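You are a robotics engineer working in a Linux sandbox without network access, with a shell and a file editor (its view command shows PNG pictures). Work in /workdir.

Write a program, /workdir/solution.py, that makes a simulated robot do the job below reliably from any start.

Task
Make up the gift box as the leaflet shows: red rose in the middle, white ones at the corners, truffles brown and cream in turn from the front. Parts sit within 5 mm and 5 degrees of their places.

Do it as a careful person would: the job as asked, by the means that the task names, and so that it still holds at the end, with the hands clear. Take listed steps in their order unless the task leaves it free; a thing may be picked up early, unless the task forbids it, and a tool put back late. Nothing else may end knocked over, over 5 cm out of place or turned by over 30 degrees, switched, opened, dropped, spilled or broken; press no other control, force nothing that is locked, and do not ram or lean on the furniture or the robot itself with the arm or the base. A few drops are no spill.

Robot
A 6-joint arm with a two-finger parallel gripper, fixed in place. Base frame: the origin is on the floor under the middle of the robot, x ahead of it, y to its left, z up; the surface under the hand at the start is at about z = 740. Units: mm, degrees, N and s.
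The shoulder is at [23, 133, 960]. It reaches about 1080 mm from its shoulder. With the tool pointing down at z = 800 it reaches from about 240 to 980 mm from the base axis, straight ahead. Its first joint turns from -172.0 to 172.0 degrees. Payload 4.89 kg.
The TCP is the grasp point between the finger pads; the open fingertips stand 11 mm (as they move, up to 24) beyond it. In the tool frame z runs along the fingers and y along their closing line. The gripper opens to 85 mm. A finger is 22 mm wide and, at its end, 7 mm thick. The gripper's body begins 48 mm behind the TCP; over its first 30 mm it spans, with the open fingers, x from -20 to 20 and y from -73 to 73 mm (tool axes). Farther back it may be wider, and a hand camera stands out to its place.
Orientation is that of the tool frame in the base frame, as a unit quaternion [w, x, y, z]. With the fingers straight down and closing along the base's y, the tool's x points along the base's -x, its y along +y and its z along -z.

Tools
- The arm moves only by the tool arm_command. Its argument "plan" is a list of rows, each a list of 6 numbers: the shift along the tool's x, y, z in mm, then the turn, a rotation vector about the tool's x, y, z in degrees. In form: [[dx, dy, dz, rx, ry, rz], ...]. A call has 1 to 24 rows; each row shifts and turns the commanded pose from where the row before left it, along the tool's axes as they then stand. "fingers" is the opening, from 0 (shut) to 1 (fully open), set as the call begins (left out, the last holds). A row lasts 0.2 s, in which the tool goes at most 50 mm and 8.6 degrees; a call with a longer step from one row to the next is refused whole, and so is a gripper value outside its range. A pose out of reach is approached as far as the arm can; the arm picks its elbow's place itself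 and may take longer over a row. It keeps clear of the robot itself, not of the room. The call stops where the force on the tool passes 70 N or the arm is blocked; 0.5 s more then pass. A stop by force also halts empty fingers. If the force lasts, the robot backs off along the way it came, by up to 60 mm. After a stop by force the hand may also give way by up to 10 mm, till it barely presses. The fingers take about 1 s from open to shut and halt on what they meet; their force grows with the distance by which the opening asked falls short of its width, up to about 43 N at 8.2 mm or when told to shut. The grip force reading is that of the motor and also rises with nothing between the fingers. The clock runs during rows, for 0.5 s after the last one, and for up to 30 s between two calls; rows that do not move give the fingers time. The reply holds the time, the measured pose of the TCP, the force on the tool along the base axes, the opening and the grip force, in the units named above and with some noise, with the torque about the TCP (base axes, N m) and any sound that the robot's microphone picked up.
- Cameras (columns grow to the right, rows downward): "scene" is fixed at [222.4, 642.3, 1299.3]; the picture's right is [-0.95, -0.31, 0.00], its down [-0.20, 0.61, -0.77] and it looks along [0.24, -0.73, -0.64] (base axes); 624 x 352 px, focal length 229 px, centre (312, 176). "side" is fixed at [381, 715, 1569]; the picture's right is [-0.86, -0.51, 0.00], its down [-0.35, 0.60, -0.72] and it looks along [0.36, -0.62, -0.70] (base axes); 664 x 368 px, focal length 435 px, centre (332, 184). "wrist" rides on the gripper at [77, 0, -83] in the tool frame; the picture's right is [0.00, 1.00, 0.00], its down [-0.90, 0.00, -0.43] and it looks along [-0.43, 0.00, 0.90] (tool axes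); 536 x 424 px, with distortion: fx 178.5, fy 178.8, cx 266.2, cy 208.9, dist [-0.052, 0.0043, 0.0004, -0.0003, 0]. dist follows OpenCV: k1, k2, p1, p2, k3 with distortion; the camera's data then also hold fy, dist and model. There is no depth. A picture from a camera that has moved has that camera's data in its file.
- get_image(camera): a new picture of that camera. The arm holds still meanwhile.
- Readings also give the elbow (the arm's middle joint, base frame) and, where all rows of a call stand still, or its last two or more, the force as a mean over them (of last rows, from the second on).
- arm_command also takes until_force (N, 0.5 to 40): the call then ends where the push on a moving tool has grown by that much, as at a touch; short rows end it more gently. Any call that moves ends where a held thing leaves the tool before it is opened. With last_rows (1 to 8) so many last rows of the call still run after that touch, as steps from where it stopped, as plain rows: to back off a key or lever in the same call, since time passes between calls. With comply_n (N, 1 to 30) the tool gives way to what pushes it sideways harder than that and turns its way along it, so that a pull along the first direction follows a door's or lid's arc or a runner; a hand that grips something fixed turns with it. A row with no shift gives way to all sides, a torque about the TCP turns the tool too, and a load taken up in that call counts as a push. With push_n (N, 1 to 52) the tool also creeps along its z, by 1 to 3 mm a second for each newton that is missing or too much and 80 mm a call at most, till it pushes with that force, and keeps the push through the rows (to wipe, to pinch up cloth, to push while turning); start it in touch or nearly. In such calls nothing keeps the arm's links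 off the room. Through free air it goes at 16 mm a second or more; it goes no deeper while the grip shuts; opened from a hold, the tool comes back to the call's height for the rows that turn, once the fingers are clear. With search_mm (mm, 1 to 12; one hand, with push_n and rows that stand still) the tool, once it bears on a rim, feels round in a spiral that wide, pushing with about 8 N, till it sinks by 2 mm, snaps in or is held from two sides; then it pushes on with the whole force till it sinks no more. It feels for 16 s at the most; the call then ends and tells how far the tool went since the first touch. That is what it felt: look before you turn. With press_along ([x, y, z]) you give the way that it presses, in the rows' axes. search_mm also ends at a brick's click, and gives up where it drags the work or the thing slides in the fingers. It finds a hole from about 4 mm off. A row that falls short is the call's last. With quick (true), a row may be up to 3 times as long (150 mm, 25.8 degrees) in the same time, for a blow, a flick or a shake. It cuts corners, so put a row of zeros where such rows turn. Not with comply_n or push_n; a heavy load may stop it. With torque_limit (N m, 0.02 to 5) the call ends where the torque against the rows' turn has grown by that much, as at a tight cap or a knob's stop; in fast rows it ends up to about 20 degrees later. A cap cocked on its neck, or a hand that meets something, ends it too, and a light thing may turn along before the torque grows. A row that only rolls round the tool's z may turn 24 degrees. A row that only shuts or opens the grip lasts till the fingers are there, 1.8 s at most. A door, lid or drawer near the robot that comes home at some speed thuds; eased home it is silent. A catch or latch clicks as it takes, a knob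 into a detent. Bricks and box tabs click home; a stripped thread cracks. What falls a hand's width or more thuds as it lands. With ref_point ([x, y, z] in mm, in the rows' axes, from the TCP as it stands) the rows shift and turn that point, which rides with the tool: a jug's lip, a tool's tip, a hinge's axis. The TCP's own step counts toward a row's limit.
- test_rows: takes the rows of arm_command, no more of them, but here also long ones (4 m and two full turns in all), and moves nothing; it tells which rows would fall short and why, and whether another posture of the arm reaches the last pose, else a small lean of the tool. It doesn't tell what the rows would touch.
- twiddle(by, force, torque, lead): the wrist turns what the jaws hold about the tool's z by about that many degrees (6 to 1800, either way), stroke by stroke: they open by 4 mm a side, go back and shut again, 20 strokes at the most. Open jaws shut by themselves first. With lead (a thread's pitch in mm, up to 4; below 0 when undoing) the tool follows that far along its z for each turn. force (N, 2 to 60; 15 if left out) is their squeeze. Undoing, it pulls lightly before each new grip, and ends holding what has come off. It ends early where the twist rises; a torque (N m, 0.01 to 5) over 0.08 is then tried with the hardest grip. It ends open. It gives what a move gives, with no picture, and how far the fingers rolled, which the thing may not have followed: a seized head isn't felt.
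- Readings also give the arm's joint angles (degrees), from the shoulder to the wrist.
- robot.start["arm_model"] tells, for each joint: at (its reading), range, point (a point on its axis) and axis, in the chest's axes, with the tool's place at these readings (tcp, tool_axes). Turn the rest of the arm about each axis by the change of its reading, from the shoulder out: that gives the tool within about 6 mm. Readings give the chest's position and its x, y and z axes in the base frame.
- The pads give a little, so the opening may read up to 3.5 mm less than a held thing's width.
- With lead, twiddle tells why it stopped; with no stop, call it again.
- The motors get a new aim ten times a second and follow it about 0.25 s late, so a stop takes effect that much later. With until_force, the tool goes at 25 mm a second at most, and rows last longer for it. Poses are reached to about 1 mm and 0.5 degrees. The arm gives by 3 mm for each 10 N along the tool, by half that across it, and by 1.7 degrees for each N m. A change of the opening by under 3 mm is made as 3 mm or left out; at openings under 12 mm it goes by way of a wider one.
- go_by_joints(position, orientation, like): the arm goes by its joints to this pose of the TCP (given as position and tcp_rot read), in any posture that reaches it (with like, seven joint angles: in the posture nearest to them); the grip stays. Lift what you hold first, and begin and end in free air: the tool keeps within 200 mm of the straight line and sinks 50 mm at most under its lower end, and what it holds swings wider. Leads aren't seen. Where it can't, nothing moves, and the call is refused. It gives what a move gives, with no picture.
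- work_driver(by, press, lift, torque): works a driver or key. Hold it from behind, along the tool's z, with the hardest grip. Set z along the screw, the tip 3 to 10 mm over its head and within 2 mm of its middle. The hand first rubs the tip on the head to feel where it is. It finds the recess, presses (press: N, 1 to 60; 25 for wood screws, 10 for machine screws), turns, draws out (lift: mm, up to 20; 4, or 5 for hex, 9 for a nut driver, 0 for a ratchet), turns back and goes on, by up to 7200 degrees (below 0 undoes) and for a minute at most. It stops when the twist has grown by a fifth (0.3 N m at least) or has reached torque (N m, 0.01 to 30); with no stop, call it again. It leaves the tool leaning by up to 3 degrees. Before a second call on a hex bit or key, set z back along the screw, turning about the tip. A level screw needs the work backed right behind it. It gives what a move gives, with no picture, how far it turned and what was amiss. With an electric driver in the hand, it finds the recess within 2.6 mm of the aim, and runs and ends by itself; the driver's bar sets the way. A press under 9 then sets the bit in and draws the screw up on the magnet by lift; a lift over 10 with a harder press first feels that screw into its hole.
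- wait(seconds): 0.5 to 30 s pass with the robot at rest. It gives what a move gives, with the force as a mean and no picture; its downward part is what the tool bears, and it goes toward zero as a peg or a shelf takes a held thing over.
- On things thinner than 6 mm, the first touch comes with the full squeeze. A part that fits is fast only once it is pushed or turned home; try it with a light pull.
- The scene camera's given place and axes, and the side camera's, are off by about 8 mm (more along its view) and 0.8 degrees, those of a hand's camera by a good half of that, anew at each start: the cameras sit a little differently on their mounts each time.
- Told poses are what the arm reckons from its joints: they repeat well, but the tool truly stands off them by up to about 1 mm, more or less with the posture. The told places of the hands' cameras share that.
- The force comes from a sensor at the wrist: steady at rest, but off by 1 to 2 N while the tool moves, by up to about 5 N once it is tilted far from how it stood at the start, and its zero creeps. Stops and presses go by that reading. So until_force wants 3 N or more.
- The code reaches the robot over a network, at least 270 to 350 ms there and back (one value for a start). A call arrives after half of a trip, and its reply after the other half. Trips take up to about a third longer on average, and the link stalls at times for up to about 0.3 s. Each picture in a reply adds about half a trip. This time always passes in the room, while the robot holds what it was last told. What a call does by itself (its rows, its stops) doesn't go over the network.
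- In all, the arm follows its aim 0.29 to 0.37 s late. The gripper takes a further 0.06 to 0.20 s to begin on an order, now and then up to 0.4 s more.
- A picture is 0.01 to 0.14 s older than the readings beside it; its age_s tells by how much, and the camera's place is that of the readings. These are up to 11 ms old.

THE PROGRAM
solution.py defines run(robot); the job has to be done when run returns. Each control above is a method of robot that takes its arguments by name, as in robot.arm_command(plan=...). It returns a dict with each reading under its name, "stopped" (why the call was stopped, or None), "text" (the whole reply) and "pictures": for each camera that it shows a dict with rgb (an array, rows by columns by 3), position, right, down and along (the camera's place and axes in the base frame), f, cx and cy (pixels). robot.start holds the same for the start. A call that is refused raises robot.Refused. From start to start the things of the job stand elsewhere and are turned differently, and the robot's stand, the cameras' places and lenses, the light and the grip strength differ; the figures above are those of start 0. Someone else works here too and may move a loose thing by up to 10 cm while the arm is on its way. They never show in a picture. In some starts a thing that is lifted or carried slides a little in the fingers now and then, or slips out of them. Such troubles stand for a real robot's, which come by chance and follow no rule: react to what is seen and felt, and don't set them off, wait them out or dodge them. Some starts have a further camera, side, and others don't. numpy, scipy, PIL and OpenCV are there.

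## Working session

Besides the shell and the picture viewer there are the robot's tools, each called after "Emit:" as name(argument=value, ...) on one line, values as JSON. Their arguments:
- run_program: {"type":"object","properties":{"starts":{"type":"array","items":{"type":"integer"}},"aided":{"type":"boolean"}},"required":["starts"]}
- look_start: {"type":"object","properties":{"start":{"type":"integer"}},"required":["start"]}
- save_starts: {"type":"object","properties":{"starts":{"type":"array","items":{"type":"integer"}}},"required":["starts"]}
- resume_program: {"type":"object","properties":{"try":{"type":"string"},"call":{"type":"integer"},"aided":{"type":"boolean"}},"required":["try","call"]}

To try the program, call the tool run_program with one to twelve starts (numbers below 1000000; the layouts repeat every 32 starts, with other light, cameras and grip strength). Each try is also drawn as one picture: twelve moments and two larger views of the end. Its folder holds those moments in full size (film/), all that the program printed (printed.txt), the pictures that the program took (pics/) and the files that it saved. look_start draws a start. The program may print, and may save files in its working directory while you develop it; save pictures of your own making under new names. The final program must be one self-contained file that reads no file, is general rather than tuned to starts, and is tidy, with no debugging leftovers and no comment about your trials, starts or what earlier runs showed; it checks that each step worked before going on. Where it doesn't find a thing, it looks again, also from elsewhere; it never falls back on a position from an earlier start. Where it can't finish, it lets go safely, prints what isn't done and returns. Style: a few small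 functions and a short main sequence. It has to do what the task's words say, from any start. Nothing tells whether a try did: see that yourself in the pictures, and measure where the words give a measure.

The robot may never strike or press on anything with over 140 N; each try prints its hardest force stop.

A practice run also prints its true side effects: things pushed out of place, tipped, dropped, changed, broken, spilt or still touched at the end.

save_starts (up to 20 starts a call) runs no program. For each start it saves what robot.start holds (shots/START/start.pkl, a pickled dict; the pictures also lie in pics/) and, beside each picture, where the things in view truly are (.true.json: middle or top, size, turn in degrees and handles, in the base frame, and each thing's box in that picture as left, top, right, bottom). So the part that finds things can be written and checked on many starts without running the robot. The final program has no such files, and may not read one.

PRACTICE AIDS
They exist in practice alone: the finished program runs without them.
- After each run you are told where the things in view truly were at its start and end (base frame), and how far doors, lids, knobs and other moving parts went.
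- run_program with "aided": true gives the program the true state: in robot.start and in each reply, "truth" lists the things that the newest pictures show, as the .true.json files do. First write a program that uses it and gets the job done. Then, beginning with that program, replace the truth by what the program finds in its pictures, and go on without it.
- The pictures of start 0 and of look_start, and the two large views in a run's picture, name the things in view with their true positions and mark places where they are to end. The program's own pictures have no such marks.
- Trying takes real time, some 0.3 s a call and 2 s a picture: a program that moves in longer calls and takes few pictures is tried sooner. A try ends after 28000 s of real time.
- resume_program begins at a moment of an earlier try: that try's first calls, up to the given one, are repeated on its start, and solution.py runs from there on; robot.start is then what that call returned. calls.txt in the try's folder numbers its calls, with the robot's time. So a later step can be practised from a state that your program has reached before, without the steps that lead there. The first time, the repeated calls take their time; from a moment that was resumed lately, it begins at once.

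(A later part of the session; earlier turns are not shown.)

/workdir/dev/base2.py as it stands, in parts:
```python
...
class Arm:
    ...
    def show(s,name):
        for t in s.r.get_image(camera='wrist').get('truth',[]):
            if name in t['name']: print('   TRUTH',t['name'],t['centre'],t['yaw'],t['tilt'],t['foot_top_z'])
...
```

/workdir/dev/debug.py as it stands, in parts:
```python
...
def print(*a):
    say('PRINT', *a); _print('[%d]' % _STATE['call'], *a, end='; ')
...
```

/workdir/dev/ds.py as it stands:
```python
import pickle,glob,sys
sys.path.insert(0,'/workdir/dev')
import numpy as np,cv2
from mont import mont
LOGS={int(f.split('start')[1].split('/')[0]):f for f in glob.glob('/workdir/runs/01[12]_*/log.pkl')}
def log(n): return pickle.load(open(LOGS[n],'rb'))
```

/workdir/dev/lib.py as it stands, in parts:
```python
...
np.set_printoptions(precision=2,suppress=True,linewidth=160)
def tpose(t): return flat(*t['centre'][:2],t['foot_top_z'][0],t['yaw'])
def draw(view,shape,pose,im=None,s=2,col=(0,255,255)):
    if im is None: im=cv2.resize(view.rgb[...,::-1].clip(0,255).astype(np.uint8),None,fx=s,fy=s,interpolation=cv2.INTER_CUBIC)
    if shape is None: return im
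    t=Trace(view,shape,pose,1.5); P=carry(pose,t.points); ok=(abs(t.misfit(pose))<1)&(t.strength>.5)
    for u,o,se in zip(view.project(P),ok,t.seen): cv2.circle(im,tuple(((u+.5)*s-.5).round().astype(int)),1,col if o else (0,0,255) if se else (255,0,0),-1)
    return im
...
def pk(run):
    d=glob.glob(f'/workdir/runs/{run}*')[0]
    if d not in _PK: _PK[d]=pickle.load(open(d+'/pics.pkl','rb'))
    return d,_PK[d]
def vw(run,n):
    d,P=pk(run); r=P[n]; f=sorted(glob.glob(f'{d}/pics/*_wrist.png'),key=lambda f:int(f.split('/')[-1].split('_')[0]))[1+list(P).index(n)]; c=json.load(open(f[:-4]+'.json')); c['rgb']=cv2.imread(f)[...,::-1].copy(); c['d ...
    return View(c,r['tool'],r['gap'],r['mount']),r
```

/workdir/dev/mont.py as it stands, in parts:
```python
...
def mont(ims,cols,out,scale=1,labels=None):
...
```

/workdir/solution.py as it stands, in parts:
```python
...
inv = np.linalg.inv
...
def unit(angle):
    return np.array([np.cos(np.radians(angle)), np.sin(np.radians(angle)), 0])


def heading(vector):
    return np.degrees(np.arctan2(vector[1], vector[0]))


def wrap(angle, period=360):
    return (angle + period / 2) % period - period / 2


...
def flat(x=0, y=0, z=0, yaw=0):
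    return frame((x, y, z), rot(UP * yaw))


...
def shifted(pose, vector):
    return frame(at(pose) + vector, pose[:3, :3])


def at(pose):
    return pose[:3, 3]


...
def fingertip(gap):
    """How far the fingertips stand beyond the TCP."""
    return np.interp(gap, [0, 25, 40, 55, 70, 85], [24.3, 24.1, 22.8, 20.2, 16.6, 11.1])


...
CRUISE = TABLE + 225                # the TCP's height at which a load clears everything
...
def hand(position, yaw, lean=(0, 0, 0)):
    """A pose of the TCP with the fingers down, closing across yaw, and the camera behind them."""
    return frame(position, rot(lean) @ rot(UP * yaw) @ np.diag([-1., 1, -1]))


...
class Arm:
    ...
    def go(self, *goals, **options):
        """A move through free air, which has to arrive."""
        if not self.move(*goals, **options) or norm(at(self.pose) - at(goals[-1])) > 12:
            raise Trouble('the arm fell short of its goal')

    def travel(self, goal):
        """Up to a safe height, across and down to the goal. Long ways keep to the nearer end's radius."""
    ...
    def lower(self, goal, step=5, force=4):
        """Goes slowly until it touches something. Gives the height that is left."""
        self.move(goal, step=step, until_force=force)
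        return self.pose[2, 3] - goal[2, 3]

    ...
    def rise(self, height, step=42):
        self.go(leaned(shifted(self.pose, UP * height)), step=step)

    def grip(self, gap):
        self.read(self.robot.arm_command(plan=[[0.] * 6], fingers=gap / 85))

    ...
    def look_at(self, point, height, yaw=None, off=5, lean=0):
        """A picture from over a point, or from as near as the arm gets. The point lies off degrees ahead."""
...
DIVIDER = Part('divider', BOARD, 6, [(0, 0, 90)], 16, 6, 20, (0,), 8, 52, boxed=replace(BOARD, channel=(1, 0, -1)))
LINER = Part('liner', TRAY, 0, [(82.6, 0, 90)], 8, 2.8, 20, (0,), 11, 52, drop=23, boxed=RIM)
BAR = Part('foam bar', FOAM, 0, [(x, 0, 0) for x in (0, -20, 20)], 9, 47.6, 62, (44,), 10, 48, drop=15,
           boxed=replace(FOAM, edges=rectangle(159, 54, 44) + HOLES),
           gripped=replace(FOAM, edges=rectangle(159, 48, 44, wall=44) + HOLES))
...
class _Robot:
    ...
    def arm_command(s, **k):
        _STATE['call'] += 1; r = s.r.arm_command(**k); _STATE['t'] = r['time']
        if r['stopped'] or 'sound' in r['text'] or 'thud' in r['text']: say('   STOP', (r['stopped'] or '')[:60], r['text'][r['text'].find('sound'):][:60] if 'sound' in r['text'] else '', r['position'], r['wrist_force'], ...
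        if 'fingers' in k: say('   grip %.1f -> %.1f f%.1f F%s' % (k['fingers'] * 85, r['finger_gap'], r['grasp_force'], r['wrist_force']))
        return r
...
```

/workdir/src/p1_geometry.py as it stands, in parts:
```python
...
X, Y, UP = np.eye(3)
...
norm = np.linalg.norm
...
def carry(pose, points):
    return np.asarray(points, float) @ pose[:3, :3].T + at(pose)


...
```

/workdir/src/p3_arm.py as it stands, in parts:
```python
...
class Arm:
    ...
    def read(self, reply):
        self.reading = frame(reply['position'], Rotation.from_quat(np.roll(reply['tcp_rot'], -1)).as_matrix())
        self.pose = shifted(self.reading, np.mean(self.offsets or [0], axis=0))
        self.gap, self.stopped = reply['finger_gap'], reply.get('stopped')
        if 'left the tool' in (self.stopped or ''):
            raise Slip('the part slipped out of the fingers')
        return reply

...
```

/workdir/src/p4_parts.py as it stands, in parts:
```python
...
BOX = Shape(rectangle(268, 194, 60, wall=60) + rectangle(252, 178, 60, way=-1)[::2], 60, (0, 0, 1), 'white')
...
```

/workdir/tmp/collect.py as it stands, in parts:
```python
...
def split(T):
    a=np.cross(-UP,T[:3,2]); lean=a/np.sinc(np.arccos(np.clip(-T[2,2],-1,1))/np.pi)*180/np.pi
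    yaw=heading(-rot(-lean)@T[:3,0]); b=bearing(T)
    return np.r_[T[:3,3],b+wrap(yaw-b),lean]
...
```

```bash
cd /workdir; cat > dev/inhand.py <<'E'
exec(open('dev/lib.py').read())
# true pose of held parts against the believed one
for run in sys.argv[1:]:
    print('==',run); d,P=pk(run); last=None; out=''
    for n,r in P.items():
        if r['held'] is None or not r['truth']: continue
        B=r['tool']@r['held']
        c=[t for t in r['truth'] if 'box' not in t['name'] and norm(np.array(t['centre'])-carry(B,UP*t['size'][2]/2))<38 and abs(t['centre'][2]-carry(B,UP*t['size'][2]/2)[2])<25]
        if not c: continue
        t=min(c,key=lambda t:norm(np.array(t['centre'])-carry(B,UP*t['size'][2]/2)))
        e=r['tool'][:3,:3].T@(np.array(t['centre'])-carry(B,UP*t['size'][2]/2))
        if last is None or n-last>9: out+=' | %d %s %d %d %d t%d'%(n,t['name'].split()[-1][:3],*e.round(),t['tilt'])
        last=n
    print(out)
E
python3 dev/inhand.py 016_start3{2,3,5,6,7,8}
```

```text
== 016_start32
 | 36 div 2 0 0 t0 | 75 lin 1 0 1 t0 | 99 bar -1 -1 0 t0 | 121 bar 0 -1 0 t0 | 152 bar 5 -1 4 t13 | 174 bar 1 -1 4 t4 | 209 ins 1 0 0 t0 | 317 ins -26 -2 24 t0 | 339 ins 13 -1 24 t0 | 426 ros 3 1 -1 t2 | 451 ros 0 -5 -1 t3 | 479 ros 1 2 -1 t5 | 504 ros -1 1 0 t4 | 539 ros 1 1 -1 t3 | 564 ros 0 0 -1 t2 | 618 ros 1 -3 -1 t2
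== 016_start33
 | 36 div 0 -1 0 t0 | 58 lin -1 -3 9 t4 | 78 bar -3 1 0 t0 | 100 bar -2 2 1 t0 | 120 bar 2 1 5 t12 | 140 bar -3 0 0 t0 | 160 bar -2 1 0 t0 | 195 ins 2 -2 1 t0 | 244 ins -29 -1 24 t0 | 266 ins 11 -2 24 t0 | 335 ros -3 1 -2 t5 | 360 ros -2 -3 -1 t3 | 405 ros -4 5 -6 t8 | 451 ros -2 1 -5 t3 | 566 ros -4 1 -1 t2 | 608 ros -2 -1 -6 t2 | 678 ros 1 -2 -1 t3
== 016_start35
 | 35 div 2 -1 -1 t0 | 56 lin 2 0 1 t1 | 81 bar -1 -3 0 t0 | 128 bar 0 -1 0 t0 | 168 bar 0 -1 0 t0 | 191 bar 0 -2 0 t0 | 227 ins 1 -2 0 t0 | 306 ins 13 -1 25 t0 | 432 ros 1 0 -1 t2 | 455 ros 2 0 -1 t3 | 483 ros 0 1 -1 t3 | 535 ros 1 -4 -2 t5 | 672 ros -1 0 -1 t2 | 701 ros 3 -3 -1 t3 | 731 ros 1 0 0 t2 | 774 ros 2 -1 -6 t4 | 797 ros 2 -1 -6 t4 | 841 ros 2 -3 -6 t6 | 898 ros 3 -2 -1 t4 | 944 ros 3 -2 -2 t4 | 991 ros 2 -3 -1 t3 | 1015 ros 2 -4 -1 t3 | 1044 ros 3 -3 0 t4 | 1069 ros 3 -2 0 t3
== 016_start36
 | 49 div -1 -1 -6 t0 | 76 lin 1 -2 2 t2 | 121 bar -3 0 3 t0 | 154 bar -2 0 0 t0 | 277 ins -2 -1 1 t6 | 307 ins -1 -1 1 t0 | 356 ins -27 -2 24 t0 | 525 ros -1 0 -1 t2
== 016_start37
 | 37 div 2 3 -1 t0 | 61 lin 2 2 2 t1 | 83 bar 1 -1 0 t0 | 105 bar 2 -2 0 t0 | 141 bar 3 0 0 t0 | 166 ins -2 1 0 t0 | 220 ins -26 1 24 t0 | 353 ros 0 2 -1 t3 | 388 ros 2 -1 0 t3 | 413 ros 1 3 -1 t3 | 436 ros 2 3 -1 t3 | 477 ros 11 5 -3 t18 | 748 ros 0 3 -1 t3 | 786 ros 0 2 -6 t3 | 825 ros 2 0 -1 t2 | 893 ros 3 1 -1 t1
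== 016_start38
 | 36 div -1 -2 0 t0 | 57 lin -1 -2 2 t1 | 77 lin -1 -2 2 t1 | 115 lin -1 -1 1 t1 | 137 bar -2 2 1 t0 | 176 bar -1 3 0 t1 | 230 bar -3 2 0 t8 | 255 bar -5 3 1 t12 | 271 bar -6 3 4 t14 | 291 ins 1 -3 -1 t1 | 333 ins 1 -2 -1 t1 | 368 ins 2 -4 0 t1 | 416 ins 2 -3 -1 t1
```

```bash
cd /workdir; cat > dev/show.py <<'E'
exec(open('dev/lib.py').read())
# show.py cols scale crop run:call[:PART] ...   (nearest picture at or after the call)
cols,s=int(sys.argv[1]),float(sys.argv[2]); x0,y0,x1,y1=map(int,sys.argv[3].split(',')) if sys.argv[3]!='-' else (0,0,536,300)
ims=[];lab=[]
for a in sys.argv[4:]:
    f=a.split(':'); run=f[0] if '_' in f[0] else RUN+'_start'+f[0]; RUN=run.split('_')[0]
    n=min(k for k in pk(run)[1] if k>=int(f[1])); v,r=vw(run,n); im=draw(v,None,None,s=s)
    if len(f)>2:
        if f[2]=='BOX': im=draw(v,BOX,r['box'],im,s=s)
        elif r['held'] is not None: im=draw(v,eval(f[2]).gripped,v.tool@r['held'],im,s=s)
    ims.append(im[int(y0*s):int(y1*s),int(x0*s):int(x1*s)]); lab.append(run.split('start')[1]+':%d'%n)
mont(ims,cols,'tmp/a.png',1,lab)
E
python3 dev/show.py 4 1.4 96,40,436,300 016_start32:152:BAR 33:120:BAR 38:57:LINER 33:58:LINER 32:230:BROWN 36:374:BROWN 35:343:CARD 36:444:CARD 32:378 35:168:BAR 36:286:INSERT 38:310:INSERT; grep -A14 "INSTALL card" runs/016_start32/log.txt | cut -c1-200;  grep -h "plan_grip foam" runs/016_start3[238]/log.txt | cut -c1-200
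```

```text
[366 686s] INSTALL card
[368 690s]     search pale [[(561.2 64.5 746.5 y14.5) 0.71] [(571.7 79.8 746.5 y14.1) 0.68] [(557.8 78.2 746.5 y14.1) 0.67]]
[370 691s]     search pale [[(552.8 84.6 746.5 y14.2) 1.00] [(555.0 75.9 746.5 y14.1) 0.75] [(558.9 61.3 746.5 y14.7) 0.75]]
[372 693s]     search pale [[(557.6 63.6 746.5 y14.7) 0.90] [(552.9 81.3 746.5 y14.2) 0.76] [(555.1 72.9 746.5 y14.4) 0.70]]
[374 695s]     search pale [[(553.3 77.5 746.5 y14.8) 0.93] [(571.6 79.4 746.5 y14.3) 0.65] [(679.6 -16.3 746.5 y88.8) 0.55]]
[376 698s]     search pale [[(550.6 87.9 746.5 y13.7) 0.75] [(553.4 77.1 746.5 y13.7) 0.64] [(571.7 79.4 746.5 y13.9) 0.50]]
[376 698s]   plan_grip card pale(550.6 87.9 746.5 y13.7)1.00 -> [(550.6 87.9 815.8 y103.7) (550.6 87.9 746.5 y-166.3)] 
[377 700s]    grip 18.0 -> 18.0 f0.0 F[-1.5, -0.1, 0.3]
[379 704s]     fit pale by (-3.2 0.2 0.0 y0.4) 0.75
[382 709s]    STOP stopped in row 6: the force on the tool changed by as much a  [552.7, 87.5, 829.4] [-1.0, -0.1, 1.8] [0.02, -0.16, 0.02] 18.5
[382 709s]   enter (553.8 88.4 815.8 y104.2) 15 -> 13.65 
[382 709s] PRINT the fingers met something at the card
[382 709s] PUT_BACK card
[385 713s]     search pale [[(558.5 69.0 746.5 y14.4) 0.94] [(571.6 80.5 746.5 y13.9) 0.75] [(553.8 87.6 746.5 y13.6) 0.75]]
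[385 713s]   plan_grip card pale(553.8 87.6 746.5 y13.6)1.00 -> [(553.8 87.6 815.8 y103.6) (553.8 87.6 746.5 y-166.4)] 
[88 167s]   plan_grip foam bar green(850.1 -139.7 740.0 y-1.4)1.00 -> [(870.0 -140.2 796.5 y178.6) (850.1 -139.7 740.0 y-1.4)] 
[109 205s]   plan_grip foam bar green(907.4 -273.9 740.0 y-30.2)1.00 -> [(890.1 -263.8 796.5 y149.8) (907.4 -273.9 740.0 y-30.2)] 
[140 257s]   plan_grip foam bar green(881.5 -437.9 740.0 y-51.1)1.00 -> [(868.9 -422.3 796.5 y128.9 t1.0) (881.5 -437.9 740.0 y-51.1)] 
[162 297s]   plan_grip foam bar green(877.2 -432.3 740.0 y-51.0)1.00 -> [(864.6 -416.7 796.5 y129.0) (877.2 -432.3 740.0 y-51.0)] 
[68 142s]   plan_grip foam bar green(800.3 -266.3 740.0 y-5.6)1.00 -> [(800.3 -266.3 796.5 y174.4) (800.3 -266.3 740.0 y-5.6)] 
[88 181s]   plan_grip foam bar green(859.9 -371.4 740.0 y-21.4)1.00 -> [(859.9 -371.4 796.5 y158.6) (859.9 -371.4 740.0 y-21.4)] 
[111 224s]   plan_grip foam bar green(822.1 -525.1 740.0 y-17.3)1.00 -> [(803.0 -519.2 796.5 y162.7) (822.1 -525.1 740.0 y-17.3)] 
[128 263s]   plan_grip foam bar green(822.4 -527.0 740.0 y-17.3)1.00 -> [(803.3 -521.1 796.5 y162.7) (822.4 -527.0 740.0 y-17.3)] 
[148 303s]   plan_grip foam bar green(822.8 -528.1 740.0 y-17.5)1.00 -> [(803.7 -522.1 796.5 y162.6 t1.0) (822.8 -528.1 740.0 y-17.5)] 
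[125 239s]   plan_grip foam bar green(807.5 -240.6 740.0 y-2.6)1.00 -> [(807.5 -240.6 796.5 y177.4) (807.5 -240.6 740.0 y-2.6)] 
[164 301s]   plan_grip foam bar green(807.5 -240.0 740.0 y-2.6)1.00 -> [(807.5 -240.0 796.5 y177.4) (807.5 -240.0 740.0 y-2.6)] 
[202 361s]   plan_grip foam bar green(808.0 -239.7 740.0 y-3.2)1.00 -> [(808.0 -239.7 796.5 y176.8) (808.0 -239.7 740.0 y-3.2)] 
[219 387s]   plan_grip foam bar green(819.2 -350.3 740.0 y-13.1)1.00 -> [(819.2 -350.3 796.5 y166.9) (819.2 -350.3 740.0 y-13.1)] 
[246 435s]   plan_grip foam bar green(817.7 -350.1 740.0 y-13.7)1.00 -> [(817.7 -350.1 796.5 y166.3) (817.7 -350.1 740.0 y-13.7)] 
[261 466s]   plan_grip foam bar green(780.3 -545.6 740.0 y23.1)1.00 -> [(780.3 -545.6 796.5 y-156.9) (780.3 -545.6 740.0 y23.1)] 
```

View /workdir/tmp/a.png

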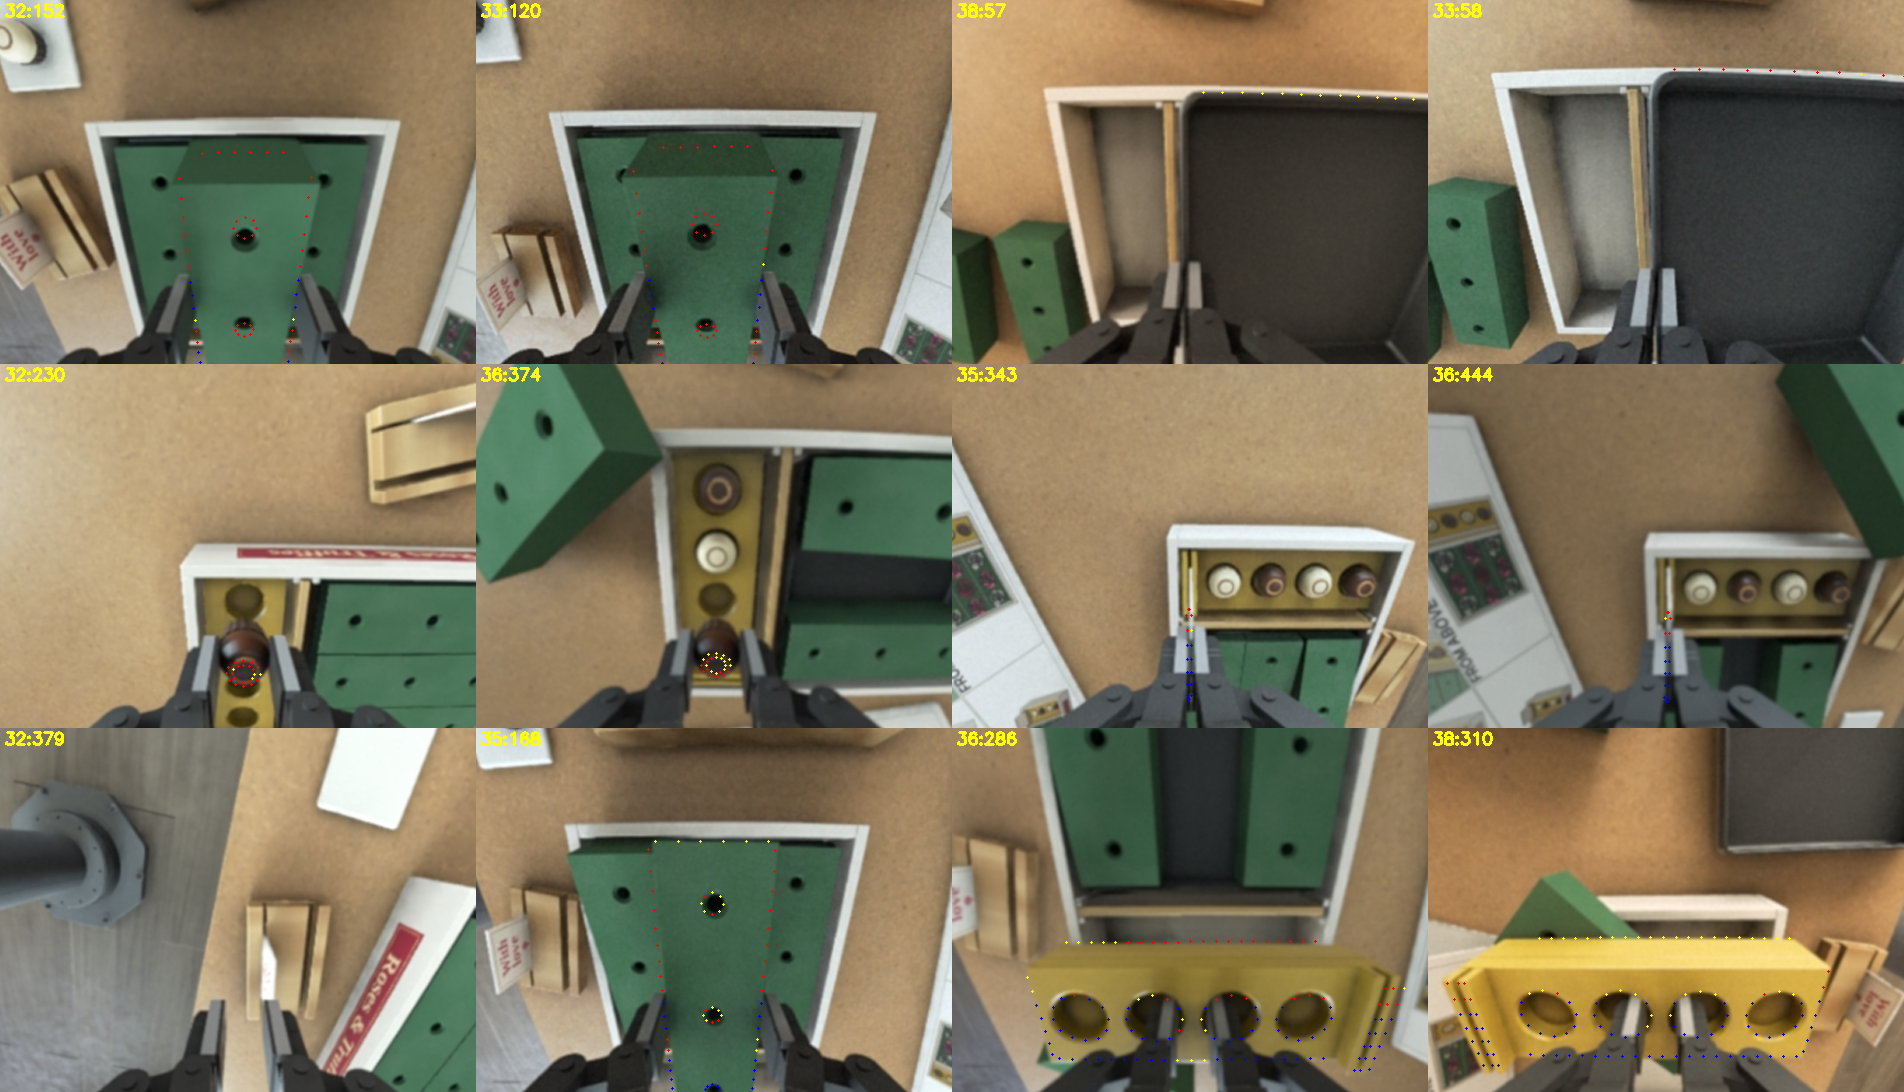

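```bash
cd /workdir; cat > tmp/exp1.py <<'E'

import pickle
def run(robot):
    LOG=open('log.txt','w'); T={}
    class R:
        start=robot.start
        def arm_command(s,**k):
            s.last=robot.arm_command(**k); return s.last
        def get_image(s,**k):
            s.last=robot.get_image(**k); return s.last
    rb=R(); arm=Arm(rb)
    def say(*a): LOG.write(' '.join(map(str,a))+'\n'); LOG.flush()
    def near(name,p): return min([t for t in rb.last['truth'] if name in t['name']],key=lambda t:norm(np.array(t['centre'])-p))
    arm.look_at(np.array([750,-150,740.]),400,-90)
    for name,part,gy in (('foam',BAR,0),('liner',LINER,90),('divider',DIVIDER,90)):
        arm.look_at(np.array([700,-150,740.]),400,-90)
        c=np.array(near(name,np.array([0,0,760]))['centre'],float)
        for k in range(8):
            try:
                arm.look_at(c,230); t=near(name,c); c=np.array(t['centre'],float)
                if t['tilt']>3 or c[2]>775: say(name,'lost',t); break
                depth=(9,25)[k%2]
                yaw=heading(c)+wrap(t['yaw']+gy-heading(c),180)
                P=flat(*c[:2],t['foot_top_z'][0],yaw-gy); g=hand([82.6*(name=='liner'),0,part.shape.top-depth+fingertip(part.width)],gy)
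                G=P@g; arm.grip(part.opening); arm.travel(shifted(G,UP*40)); arm.lower(G); arm.grip(part.closing[0]); s='%s d%d t%.0f gap %.1f f%.0f:'%(name,depth,rb.last['time'],arm.gap,rb.last['grasp_force'])
                h0=carry(inv(arm.pose),c); up=shifted(G,UP*(CRUISE-G[2,3])); far=shifted(up,-100*unit(heading(c))+150*unit(heading(c)+90))
                for goal,kw in ((shifted(G,UP*45),dict(step=15)),(up,{}),(far,{}),(up,{}),(shifted(G,UP*30),{})):
                    arm.go(goal,**kw); t=near(name,carry(arm.pose,h0)); s+=' (%.0f %.0f %.0f t%d)'%(*(carry(inv(arm.pose),t['centre'])-h0),t['tilt'])
                arm.lower(G); arm.grip(part.opening); arm.rise(60); say(s)
            except Slip:
                say(s,'SLIP at',at(arm.pose).round(),'t%.0f'%rb.last['time']); arm.rise(60); c=np.r_[at(arm.pose)[:2],760]
            except Exception as e: say('ERR',repr(e)); break
E
cat src/p[1-4]_*.py tmp/exp1.py > solution.py
```

```text
(no output)
```

Emit:
run_program(starts=[32,33,35,36,37,38], aided=true)

```text
start 32: the program ran to its end; ended at 500 s after 270 calls; force stops 0; side effects: none; picture: runs/017_start32/film.png
truly, at the start (base frame, mm): wooden gift box middle [757.0, 39.0, 770.0], turned -90.0 degrees; plywood divider middle [603.0, 87.0, 771.0], turned 14.0 degrees; plastic liner middle [646.0, -205.0, 758.0], turned -91.0 degrees; foam bar middle [849.0, -140.0, 762.0], turned -1.0 degrees; foam bar middle [906.0, -274.0, 762.0], turned -30.0 degrees; foam bar middle [881.0, -438.0, 762.0], turned -51.0 degrees; short rose middle [760.0, 441.0, 795.0], turned -70.0 degrees; short rose middle [831.0, 469.0, 795.0], turned -30.0 degrees; short rose middle [740.0, 274.0, 795.0], turned 10.0 degrees; short rose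 middle [810.0, 300.0, 795.0], turned 50.0 degrees; short rose middle [884.0, 324.0, 795.0], turned 90.0 degrees; short rose middle [686.0, 414.0, 795.0], turned 130.0 degrees; short rose middle [855.0, 395.0, 795.0], turned 170.0 degrees; short rose middle [714.0, 343.0, 795.0], turned -150.0 degrees; short rose middle [785.0, 369.0, 795.0], turned -110.0 degrees; truffle insert middle [640.0, -478.0, 765.0], turned 133.0 degrees
truly, at the end (base frame, mm): wooden gift box middle [757.0, 39.0, 770.0], turned -90.0 degrees; plywood divider middle [626.0, 87.0, 757.0], turned -171.0 degrees; plastic liner middle [642.0, -212.0, 758.0], turned -91.0 degrees; foam bar middle [846.0, -146.0, 762.0], turned -1.0 degrees; foam bar middle [906.0, -274.0, 762.0], turned -30.0 degrees; foam bar middle [881.0, -438.0, 762.0], turned -51.0 degrees; short rose middle [760.0, 441.0, 795.0], turned -70.0 degrees; short rose middle [831.0, 469.0, 795.0], turned -30.0 degrees; short rose middle [740.0, 274.0, 795.0], turned 10.0 degrees; short rose middle [810.0, 300.0, 795.0], turned 50.0 degrees; short rose middle [884.0, 324.0, 795.0], turned 90.0 degrees; short rose middle [686.0, 414.0, 795.0], turned 130.0 degrees; short rose middle [855.0, 395.0, 795.0], turned 170.0 degrees; short rose middle [714.0, 343.0, 795.0], turned -150.0 degrees; short rose middle [785.0, 369.0, 795.0], turned -110.0 degrees; truffle insert middle [640.0, -478.0, 765.0], turned 133.0 degrees

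start 33: the program ran to its end; ended at 631 s after 337 calls; force stops 0; side effects: none; picture: runs/017_start33/film.png
truly, at the start (base frame, mm): wooden gift box middle [732.0, -60.0, 770.0], turned -86.0 degrees; plywood divider middle [574.0, -88.0, 771.0], turned 1.0 degrees; plastic liner middle [577.0, -341.0, 758.0], turned -89.0 degrees; foam bar middle [802.0, -267.0, 762.0], turned -5.0 degrees; foam bar middle [862.0, -373.0, 762.0], turned -21.0 degrees; foam bar middle [824.0, -526.0, 762.0], turned -17.0 degrees; short rose middle [745.0, 351.0, 795.0], turned -79.0 degrees; short rose middle [819.0, 367.0, 795.0], turned -39.0 degrees; short rose middle [698.0, 190.0, 795.0], turned 1.0 degrees; short rose middle [771.0, 204.0, 795.0], turned 41.0 degrees; short rose middle [849.0, 216.0, 795.0], turned 81.0 degrees; short rose middle [667.0, 337.0, 795.0], turned 121.0 degrees; short rose middle [831.0, 291.0, 795.0], turned 161.0 degrees; short rose middle [683.0, 262.0, 795.0], turned -159.0 degrees; short rose middle [758.0, 276.0, 795.0], turned -119.0 degrees; truffle insert middle [592.0, -580.0, 765.0], turned 166.0 degrees
truly, at the end (base frame, mm): wooden gift box middle [732.0, -60.0, 770.0], turned -86.0 degrees; plywood divider middle [581.0, -87.0, 771.0], turned 1.0 degrees; plastic liner middle [577.0, -353.0, 758.0], turned -89.0 degrees; foam bar middle [801.0, -279.0, 762.0], turned -4.0 degrees; foam bar middle [862.0, -374.0, 762.0], turned -20.0 degrees; foam bar middle [824.0, -526.0, 762.0], turned -17.0 degrees; short rose middle [745.0, 351.0, 795.0], turned -79.0 degrees; short rose middle [819.0, 367.0, 795.0], turned -39.0 degrees; short rose middle [698.0, 190.0, 795.0], turned 1.0 degrees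; short rose middle [771.0, 204.0, 795.0], turned 41.0 degrees; short rose middle [849.0, 216.0, 795.0], turned 81.0 degrees; short rose middle [667.0, 337.0, 795.0], turned 121.0 degrees; short rose middle [831.0, 291.0, 795.0], turned 161.0 degrees; short rose middle [683.0, 262.0, 795.0], turned -159.0 degrees; short rose middle [758.0, 276.0, 795.0], turned -119.0 degrees; truffle insert middle [592.0, -580.0, 765.0], turned 166.0 degrees

start 35: the program ran to its end; ended at 514 s after 283 calls; force stops 0; side effects: none; picture: runs/017_start35/film.png
truly, at the start (base frame, mm): wooden gift box middle [694.0, -20.0, 770.0], turned -92.0 degrees; plywood divider middle [551.0, 16.0, 771.0], turned -14.0 degrees; plastic liner middle [585.0, -277.0, 758.0], turned -95.0 degrees; foam bar middle [789.0, -213.0, 762.0], turned 0.0 degrees; foam bar middle [839.0, -350.0, 762.0], turned -4.0 degrees; foam bar middle [841.0, -542.0, 762.0], turned -118.0 degrees; short rose middle [722.0, 346.0, 795.0], turned -90.0 degrees; short rose middle [798.0, 347.0, 795.0], turned -50.0 degrees; short rose middle [645.0, 196.0, 795.0], turned -10.0 degrees; short rose middle [719.0, 196.0, 795.0], turned 30.0 degrees; short rose middle [798.0, 193.0, 795.0], turned 70.0 degrees; short rose middle [643.0, 346.0, 795.0], turned 110.0 degrees; short rose middle [795.0, 270.0, 795.0], turned 150.0 degrees; short rose middle [644.0, 270.0, 795.0], turned -170.0 degrees; short rose middle [720.0, 269.0, 795.0], turned -130.0 degrees; truffle insert middle [603.0, -578.0, 765.0], turned -90.0 degrees
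truly, at the end (base frame, mm): wooden gift box middle [694.0, -20.0, 770.0], turned -92.0 degrees; plywood divider middle [542.0, 21.0, 771.0], turned -14.0 degrees; plastic liner middle [583.0, -292.0, 758.0], turned -95.0 degrees; foam bar middle [736.0, -80.0, 803.0], turned 0.0 degrees; foam bar middle [839.0, -350.0, 762.0], turned -4.0 degrees; foam bar middle [841.0, -542.0, 762.0], turned -118.0 degrees; short rose middle [722.0, 346.0, 795.0], turned -90.0 degrees; short rose middle [798.0, 347.0, 795.0], turned -50.0 degrees; short rose middle [645.0, 196.0, 795.0], turned -10.0 degrees; short rose middle [719.0, 196.0, 795.0], turned 30.0 degrees; short rose middle [798.0, 193.0, 795.0], turned 70.0 degrees; short rose middle [643.0, 346.0, 795.0], turned 110.0 degrees; short rose middle [795.0, 270.0, 795.0], turned 150.0 degrees; short rose middle [644.0, 270.0, 795.0], turned -170.0 degrees; short rose middle [720.0, 269.0, 795.0], turned -130.0 degrees; truffle insert middle [603.0, -578.0, 765.0], turned -90.0 degrees

start 36: the program ran to its end; ended at 505 s after 283 calls; force stops 0; side effects: none; picture: runs/017_start36/film.png
truly, at the start (base frame, mm): wooden gift box middle [831.0, 43.0, 770.0], turned -93.0 degrees; plywood divider middle [663.0, -9.0, 771.0], turned -18.0 degrees; plastic liner middle [701.0, -211.0, 758.0], turned -79.0 degrees; foam bar middle [875.0, -209.0, 762.0], turned 101.0 degrees; foam bar middle [821.0, -439.0, 762.0], turned -3.0 degrees; foam bar middle [974.0, -345.0, 762.0], turned -1.0 degrees; short rose middle [801.0, 387.0, 795.0], turned -92.0 degrees; short rose middle [877.0, 386.0, 795.0], turned -52.0 degrees; short rose middle [720.0, 239.0, 795.0], turned -12.0 degrees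; short rose middle [794.0, 237.0, 795.0], turned 28.0 degrees; short rose middle [872.0, 232.0, 795.0], turned 68.0 degrees; short rose middle [722.0, 390.0, 795.0], turned 108.0 degrees; short rose middle [871.0, 309.0, 795.0], turned 148.0 degrees; short rose middle [721.0, 313.0, 795.0], turned -172.0 degrees; short rose middle [797.0, 310.0, 795.0], turned -132.0 degrees; truffle insert middle [702.0, -355.0, 765.0], turned -90.0 degrees
truly, at the end (base frame, mm): wooden gift box middle [831.0, 43.0, 770.0], turned -93.0 degrees; plywood divider middle [667.0, -6.0, 771.0], turned -18.0 degrees; plastic liner middle [673.0, -220.0, 758.0], turned -79.0 degrees; foam bar middle [844.0, -151.0, 796.0], turned 94.0 degrees; foam bar middle [821.0, -439.0, 762.0], turned -3.0 degrees; foam bar middle [974.0, -345.0, 762.0], turned -1.0 degrees; short rose middle [801.0, 387.0, 795.0], turned -92.0 degrees; short rose middle [877.0, 386.0, 795.0], turned -52.0 degrees; short rose middle [720.0, 239.0, 795.0], turned -12.0 degrees; short rose middle [794.0, 237.0, 795.0], turned 28.0 degrees; short rose middle [872.0, 232.0, 795.0], turned 68.0 degrees; short rose middle [722.0, 390.0, 795.0], turned 108.0 degrees; short rose middle [871.0, 309.0, 795.0], turned 148.0 degrees; short rose middle [721.0, 313.0, 795.0], turned -172.0 degrees; short rose middle [797.0, 310.0, 795.0], turned -132.0 degrees; truffle insert middle [703.0, -358.0, 765.0], turned -88.0 degrees

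start 37: the program ran to its end; ended at 422 s after 254 calls; force stops 0; side effects: gift foam0 is still touched; picture: runs/017_start37/film.png
truly, at the start (base frame, mm): wooden gift box middle [778.0, -74.0, 770.0], turned -98.0 degrees; plywood divider middle [591.0, -156.0, 771.0], turned 0.0 degrees; plastic liner middle [633.0, -374.0, 758.0], turned -87.0 degrees; foam bar middle [869.0, -294.0, 762.0], turned -13.0 degrees; foam bar middle [874.0, -419.0, 762.0], turned 1.0 degrees; foam bar middle [769.0, -618.0, 762.0], turned -91.0 degrees; short rose middle [787.0, 285.0, 795.0], turned -79.0 degrees; short rose middle [861.0, 301.0, 795.0], turned -39.0 degrees; short rose middle [742.0, 123.0, 795.0], turned 1.0 degrees; short rose middle [814.0, 137.0, 795.0], turned 41.0 degrees; short rose middle [892.0, 150.0, 795.0], turned 81.0 degrees; short rose middle [710.0, 269.0, 795.0], turned 121.0 degrees; short rose middle [874.0, 225.0, 795.0], turned 161.0 degrees; short rose middle [726.0, 195.0, 795.0], turned -159.0 degrees; short rose middle [801.0, 209.0, 795.0], turned -119.0 degrees; truffle insert middle [628.0, -538.0, 765.0], turned 82.0 degrees
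truly, at the end (base frame, mm): wooden gift box middle [778.0, -74.0, 770.0], turned -98.0 degrees; plywood divider middle [591.0, -156.0, 771.0], turned 0.0 degrees; plastic liner middle [636.0, -377.0, 758.0], turned -87.0 degrees; foam bar middle [591.0, -154.0, 878.0], turned -90.0 degrees; foam bar middle [874.0, -419.0, 762.0], turned 1.0 degrees; foam bar middle [769.0, -618.0, 762.0], turned -91.0 degrees; short rose middle [787.0, 285.0, 795.0], turned -79.0 degrees; short rose middle [861.0, 301.0, 795.0], turned -39.0 degrees; short rose middle [742.0, 123.0, 795.0], turned 1.0 degrees; short rose middle [814.0, 137.0, 795.0], turned 41.0 degrees; short rose middle [892.0, 150.0, 795.0], turned 81.0 degrees; short rose middle [710.0, 269.0, 795.0], turned 121.0 degrees; short rose middle [874.0, 225.0, 795.0], turned 161.0 degrees; short rose middle [726.0, 195.0, 795.0], turned -159.0 degrees; short rose middle [801.0, 209.0, 795.0], turned -119.0 degrees; truffle insert middle [628.0, -538.0, 765.0], turned 82.0 degrees

start 38: the program ran to its end; ended at 513 s after 280 calls; force stops 0; side effects: none; picture: runs/017_start38/film.png
truly, at the start (base frame, mm): wooden gift box middle [707.0, -51.0, 770.0], turned -88.0 degrees; plywood divider middle [539.0, -98.0, 771.0], turned -6.0 degrees; plastic liner middle [584.0, -305.0, 758.0], turned -85.0 degrees; foam bar middle [810.0, -242.0, 762.0], turned -3.0 degrees; foam bar middle [821.0, -352.0, 762.0], turned -13.0 degrees; foam bar middle [782.0, -547.0, 762.0], turned -157.0 degrees; short rose middle [714.0, 297.0, 795.0], turned -97.0 degrees; short rose middle [789.0, 290.0, 795.0], turned -57.0 degrees; short rose middle [621.0, 157.0, 795.0], turned -17.0 degrees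; short rose middle [695.0, 149.0, 795.0], turned 23.0 degrees; short rose middle [773.0, 137.0, 795.0], turned 63.0 degrees; short rose middle [636.0, 306.0, 795.0], turned 103.0 degrees; short rose middle [778.0, 214.0, 795.0], turned 143.0 degrees; short rose middle [629.0, 230.0, 795.0], turned -177.0 degrees; short rose middle [704.0, 221.0, 795.0], turned -137.0 degrees; truffle insert middle [600.0, -568.0, 765.0], turned -153.0 degrees
truly, at the end (base frame, mm): wooden gift box middle [707.0, -51.0, 770.0], turned -88.0 degrees; plywood divider middle [528.0, -97.0, 775.0], turned -6.0 degrees; plastic liner middle [586.0, -325.0, 758.0], turned -85.0 degrees; foam bar middle [811.0, -252.0, 762.0], turned -4.0 degrees; foam bar middle [821.0, -352.0, 762.0], turned -13.0 degrees; foam bar middle [782.0, -547.0, 762.0], turned -157.0 degrees; short rose middle [714.0, 297.0, 795.0], turned -97.0 degrees; short rose middle [789.0, 290.0, 795.0], turned -57.0 degrees; short rose middle [621.0, 157.0, 795.0], turned -17.0 degrees; short rose middle [695.0, 149.0, 795.0], turned 23.0 degrees; short rose middle [773.0, 137.0, 795.0], turned 63.0 degrees; short rose middle [636.0, 306.0, 795.0], turned 103.0 degrees; short rose middle [778.0, 214.0, 795.0], turned 143.0 degrees; short rose middle [629.0, 230.0, 795.0], turned -177.0 degrees; short rose middle [704.0, 221.0, 795.0], turned -137.0 degrees; truffle insert middle [600.0, -568.0, 765.0], turned -153.0 degrees
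```

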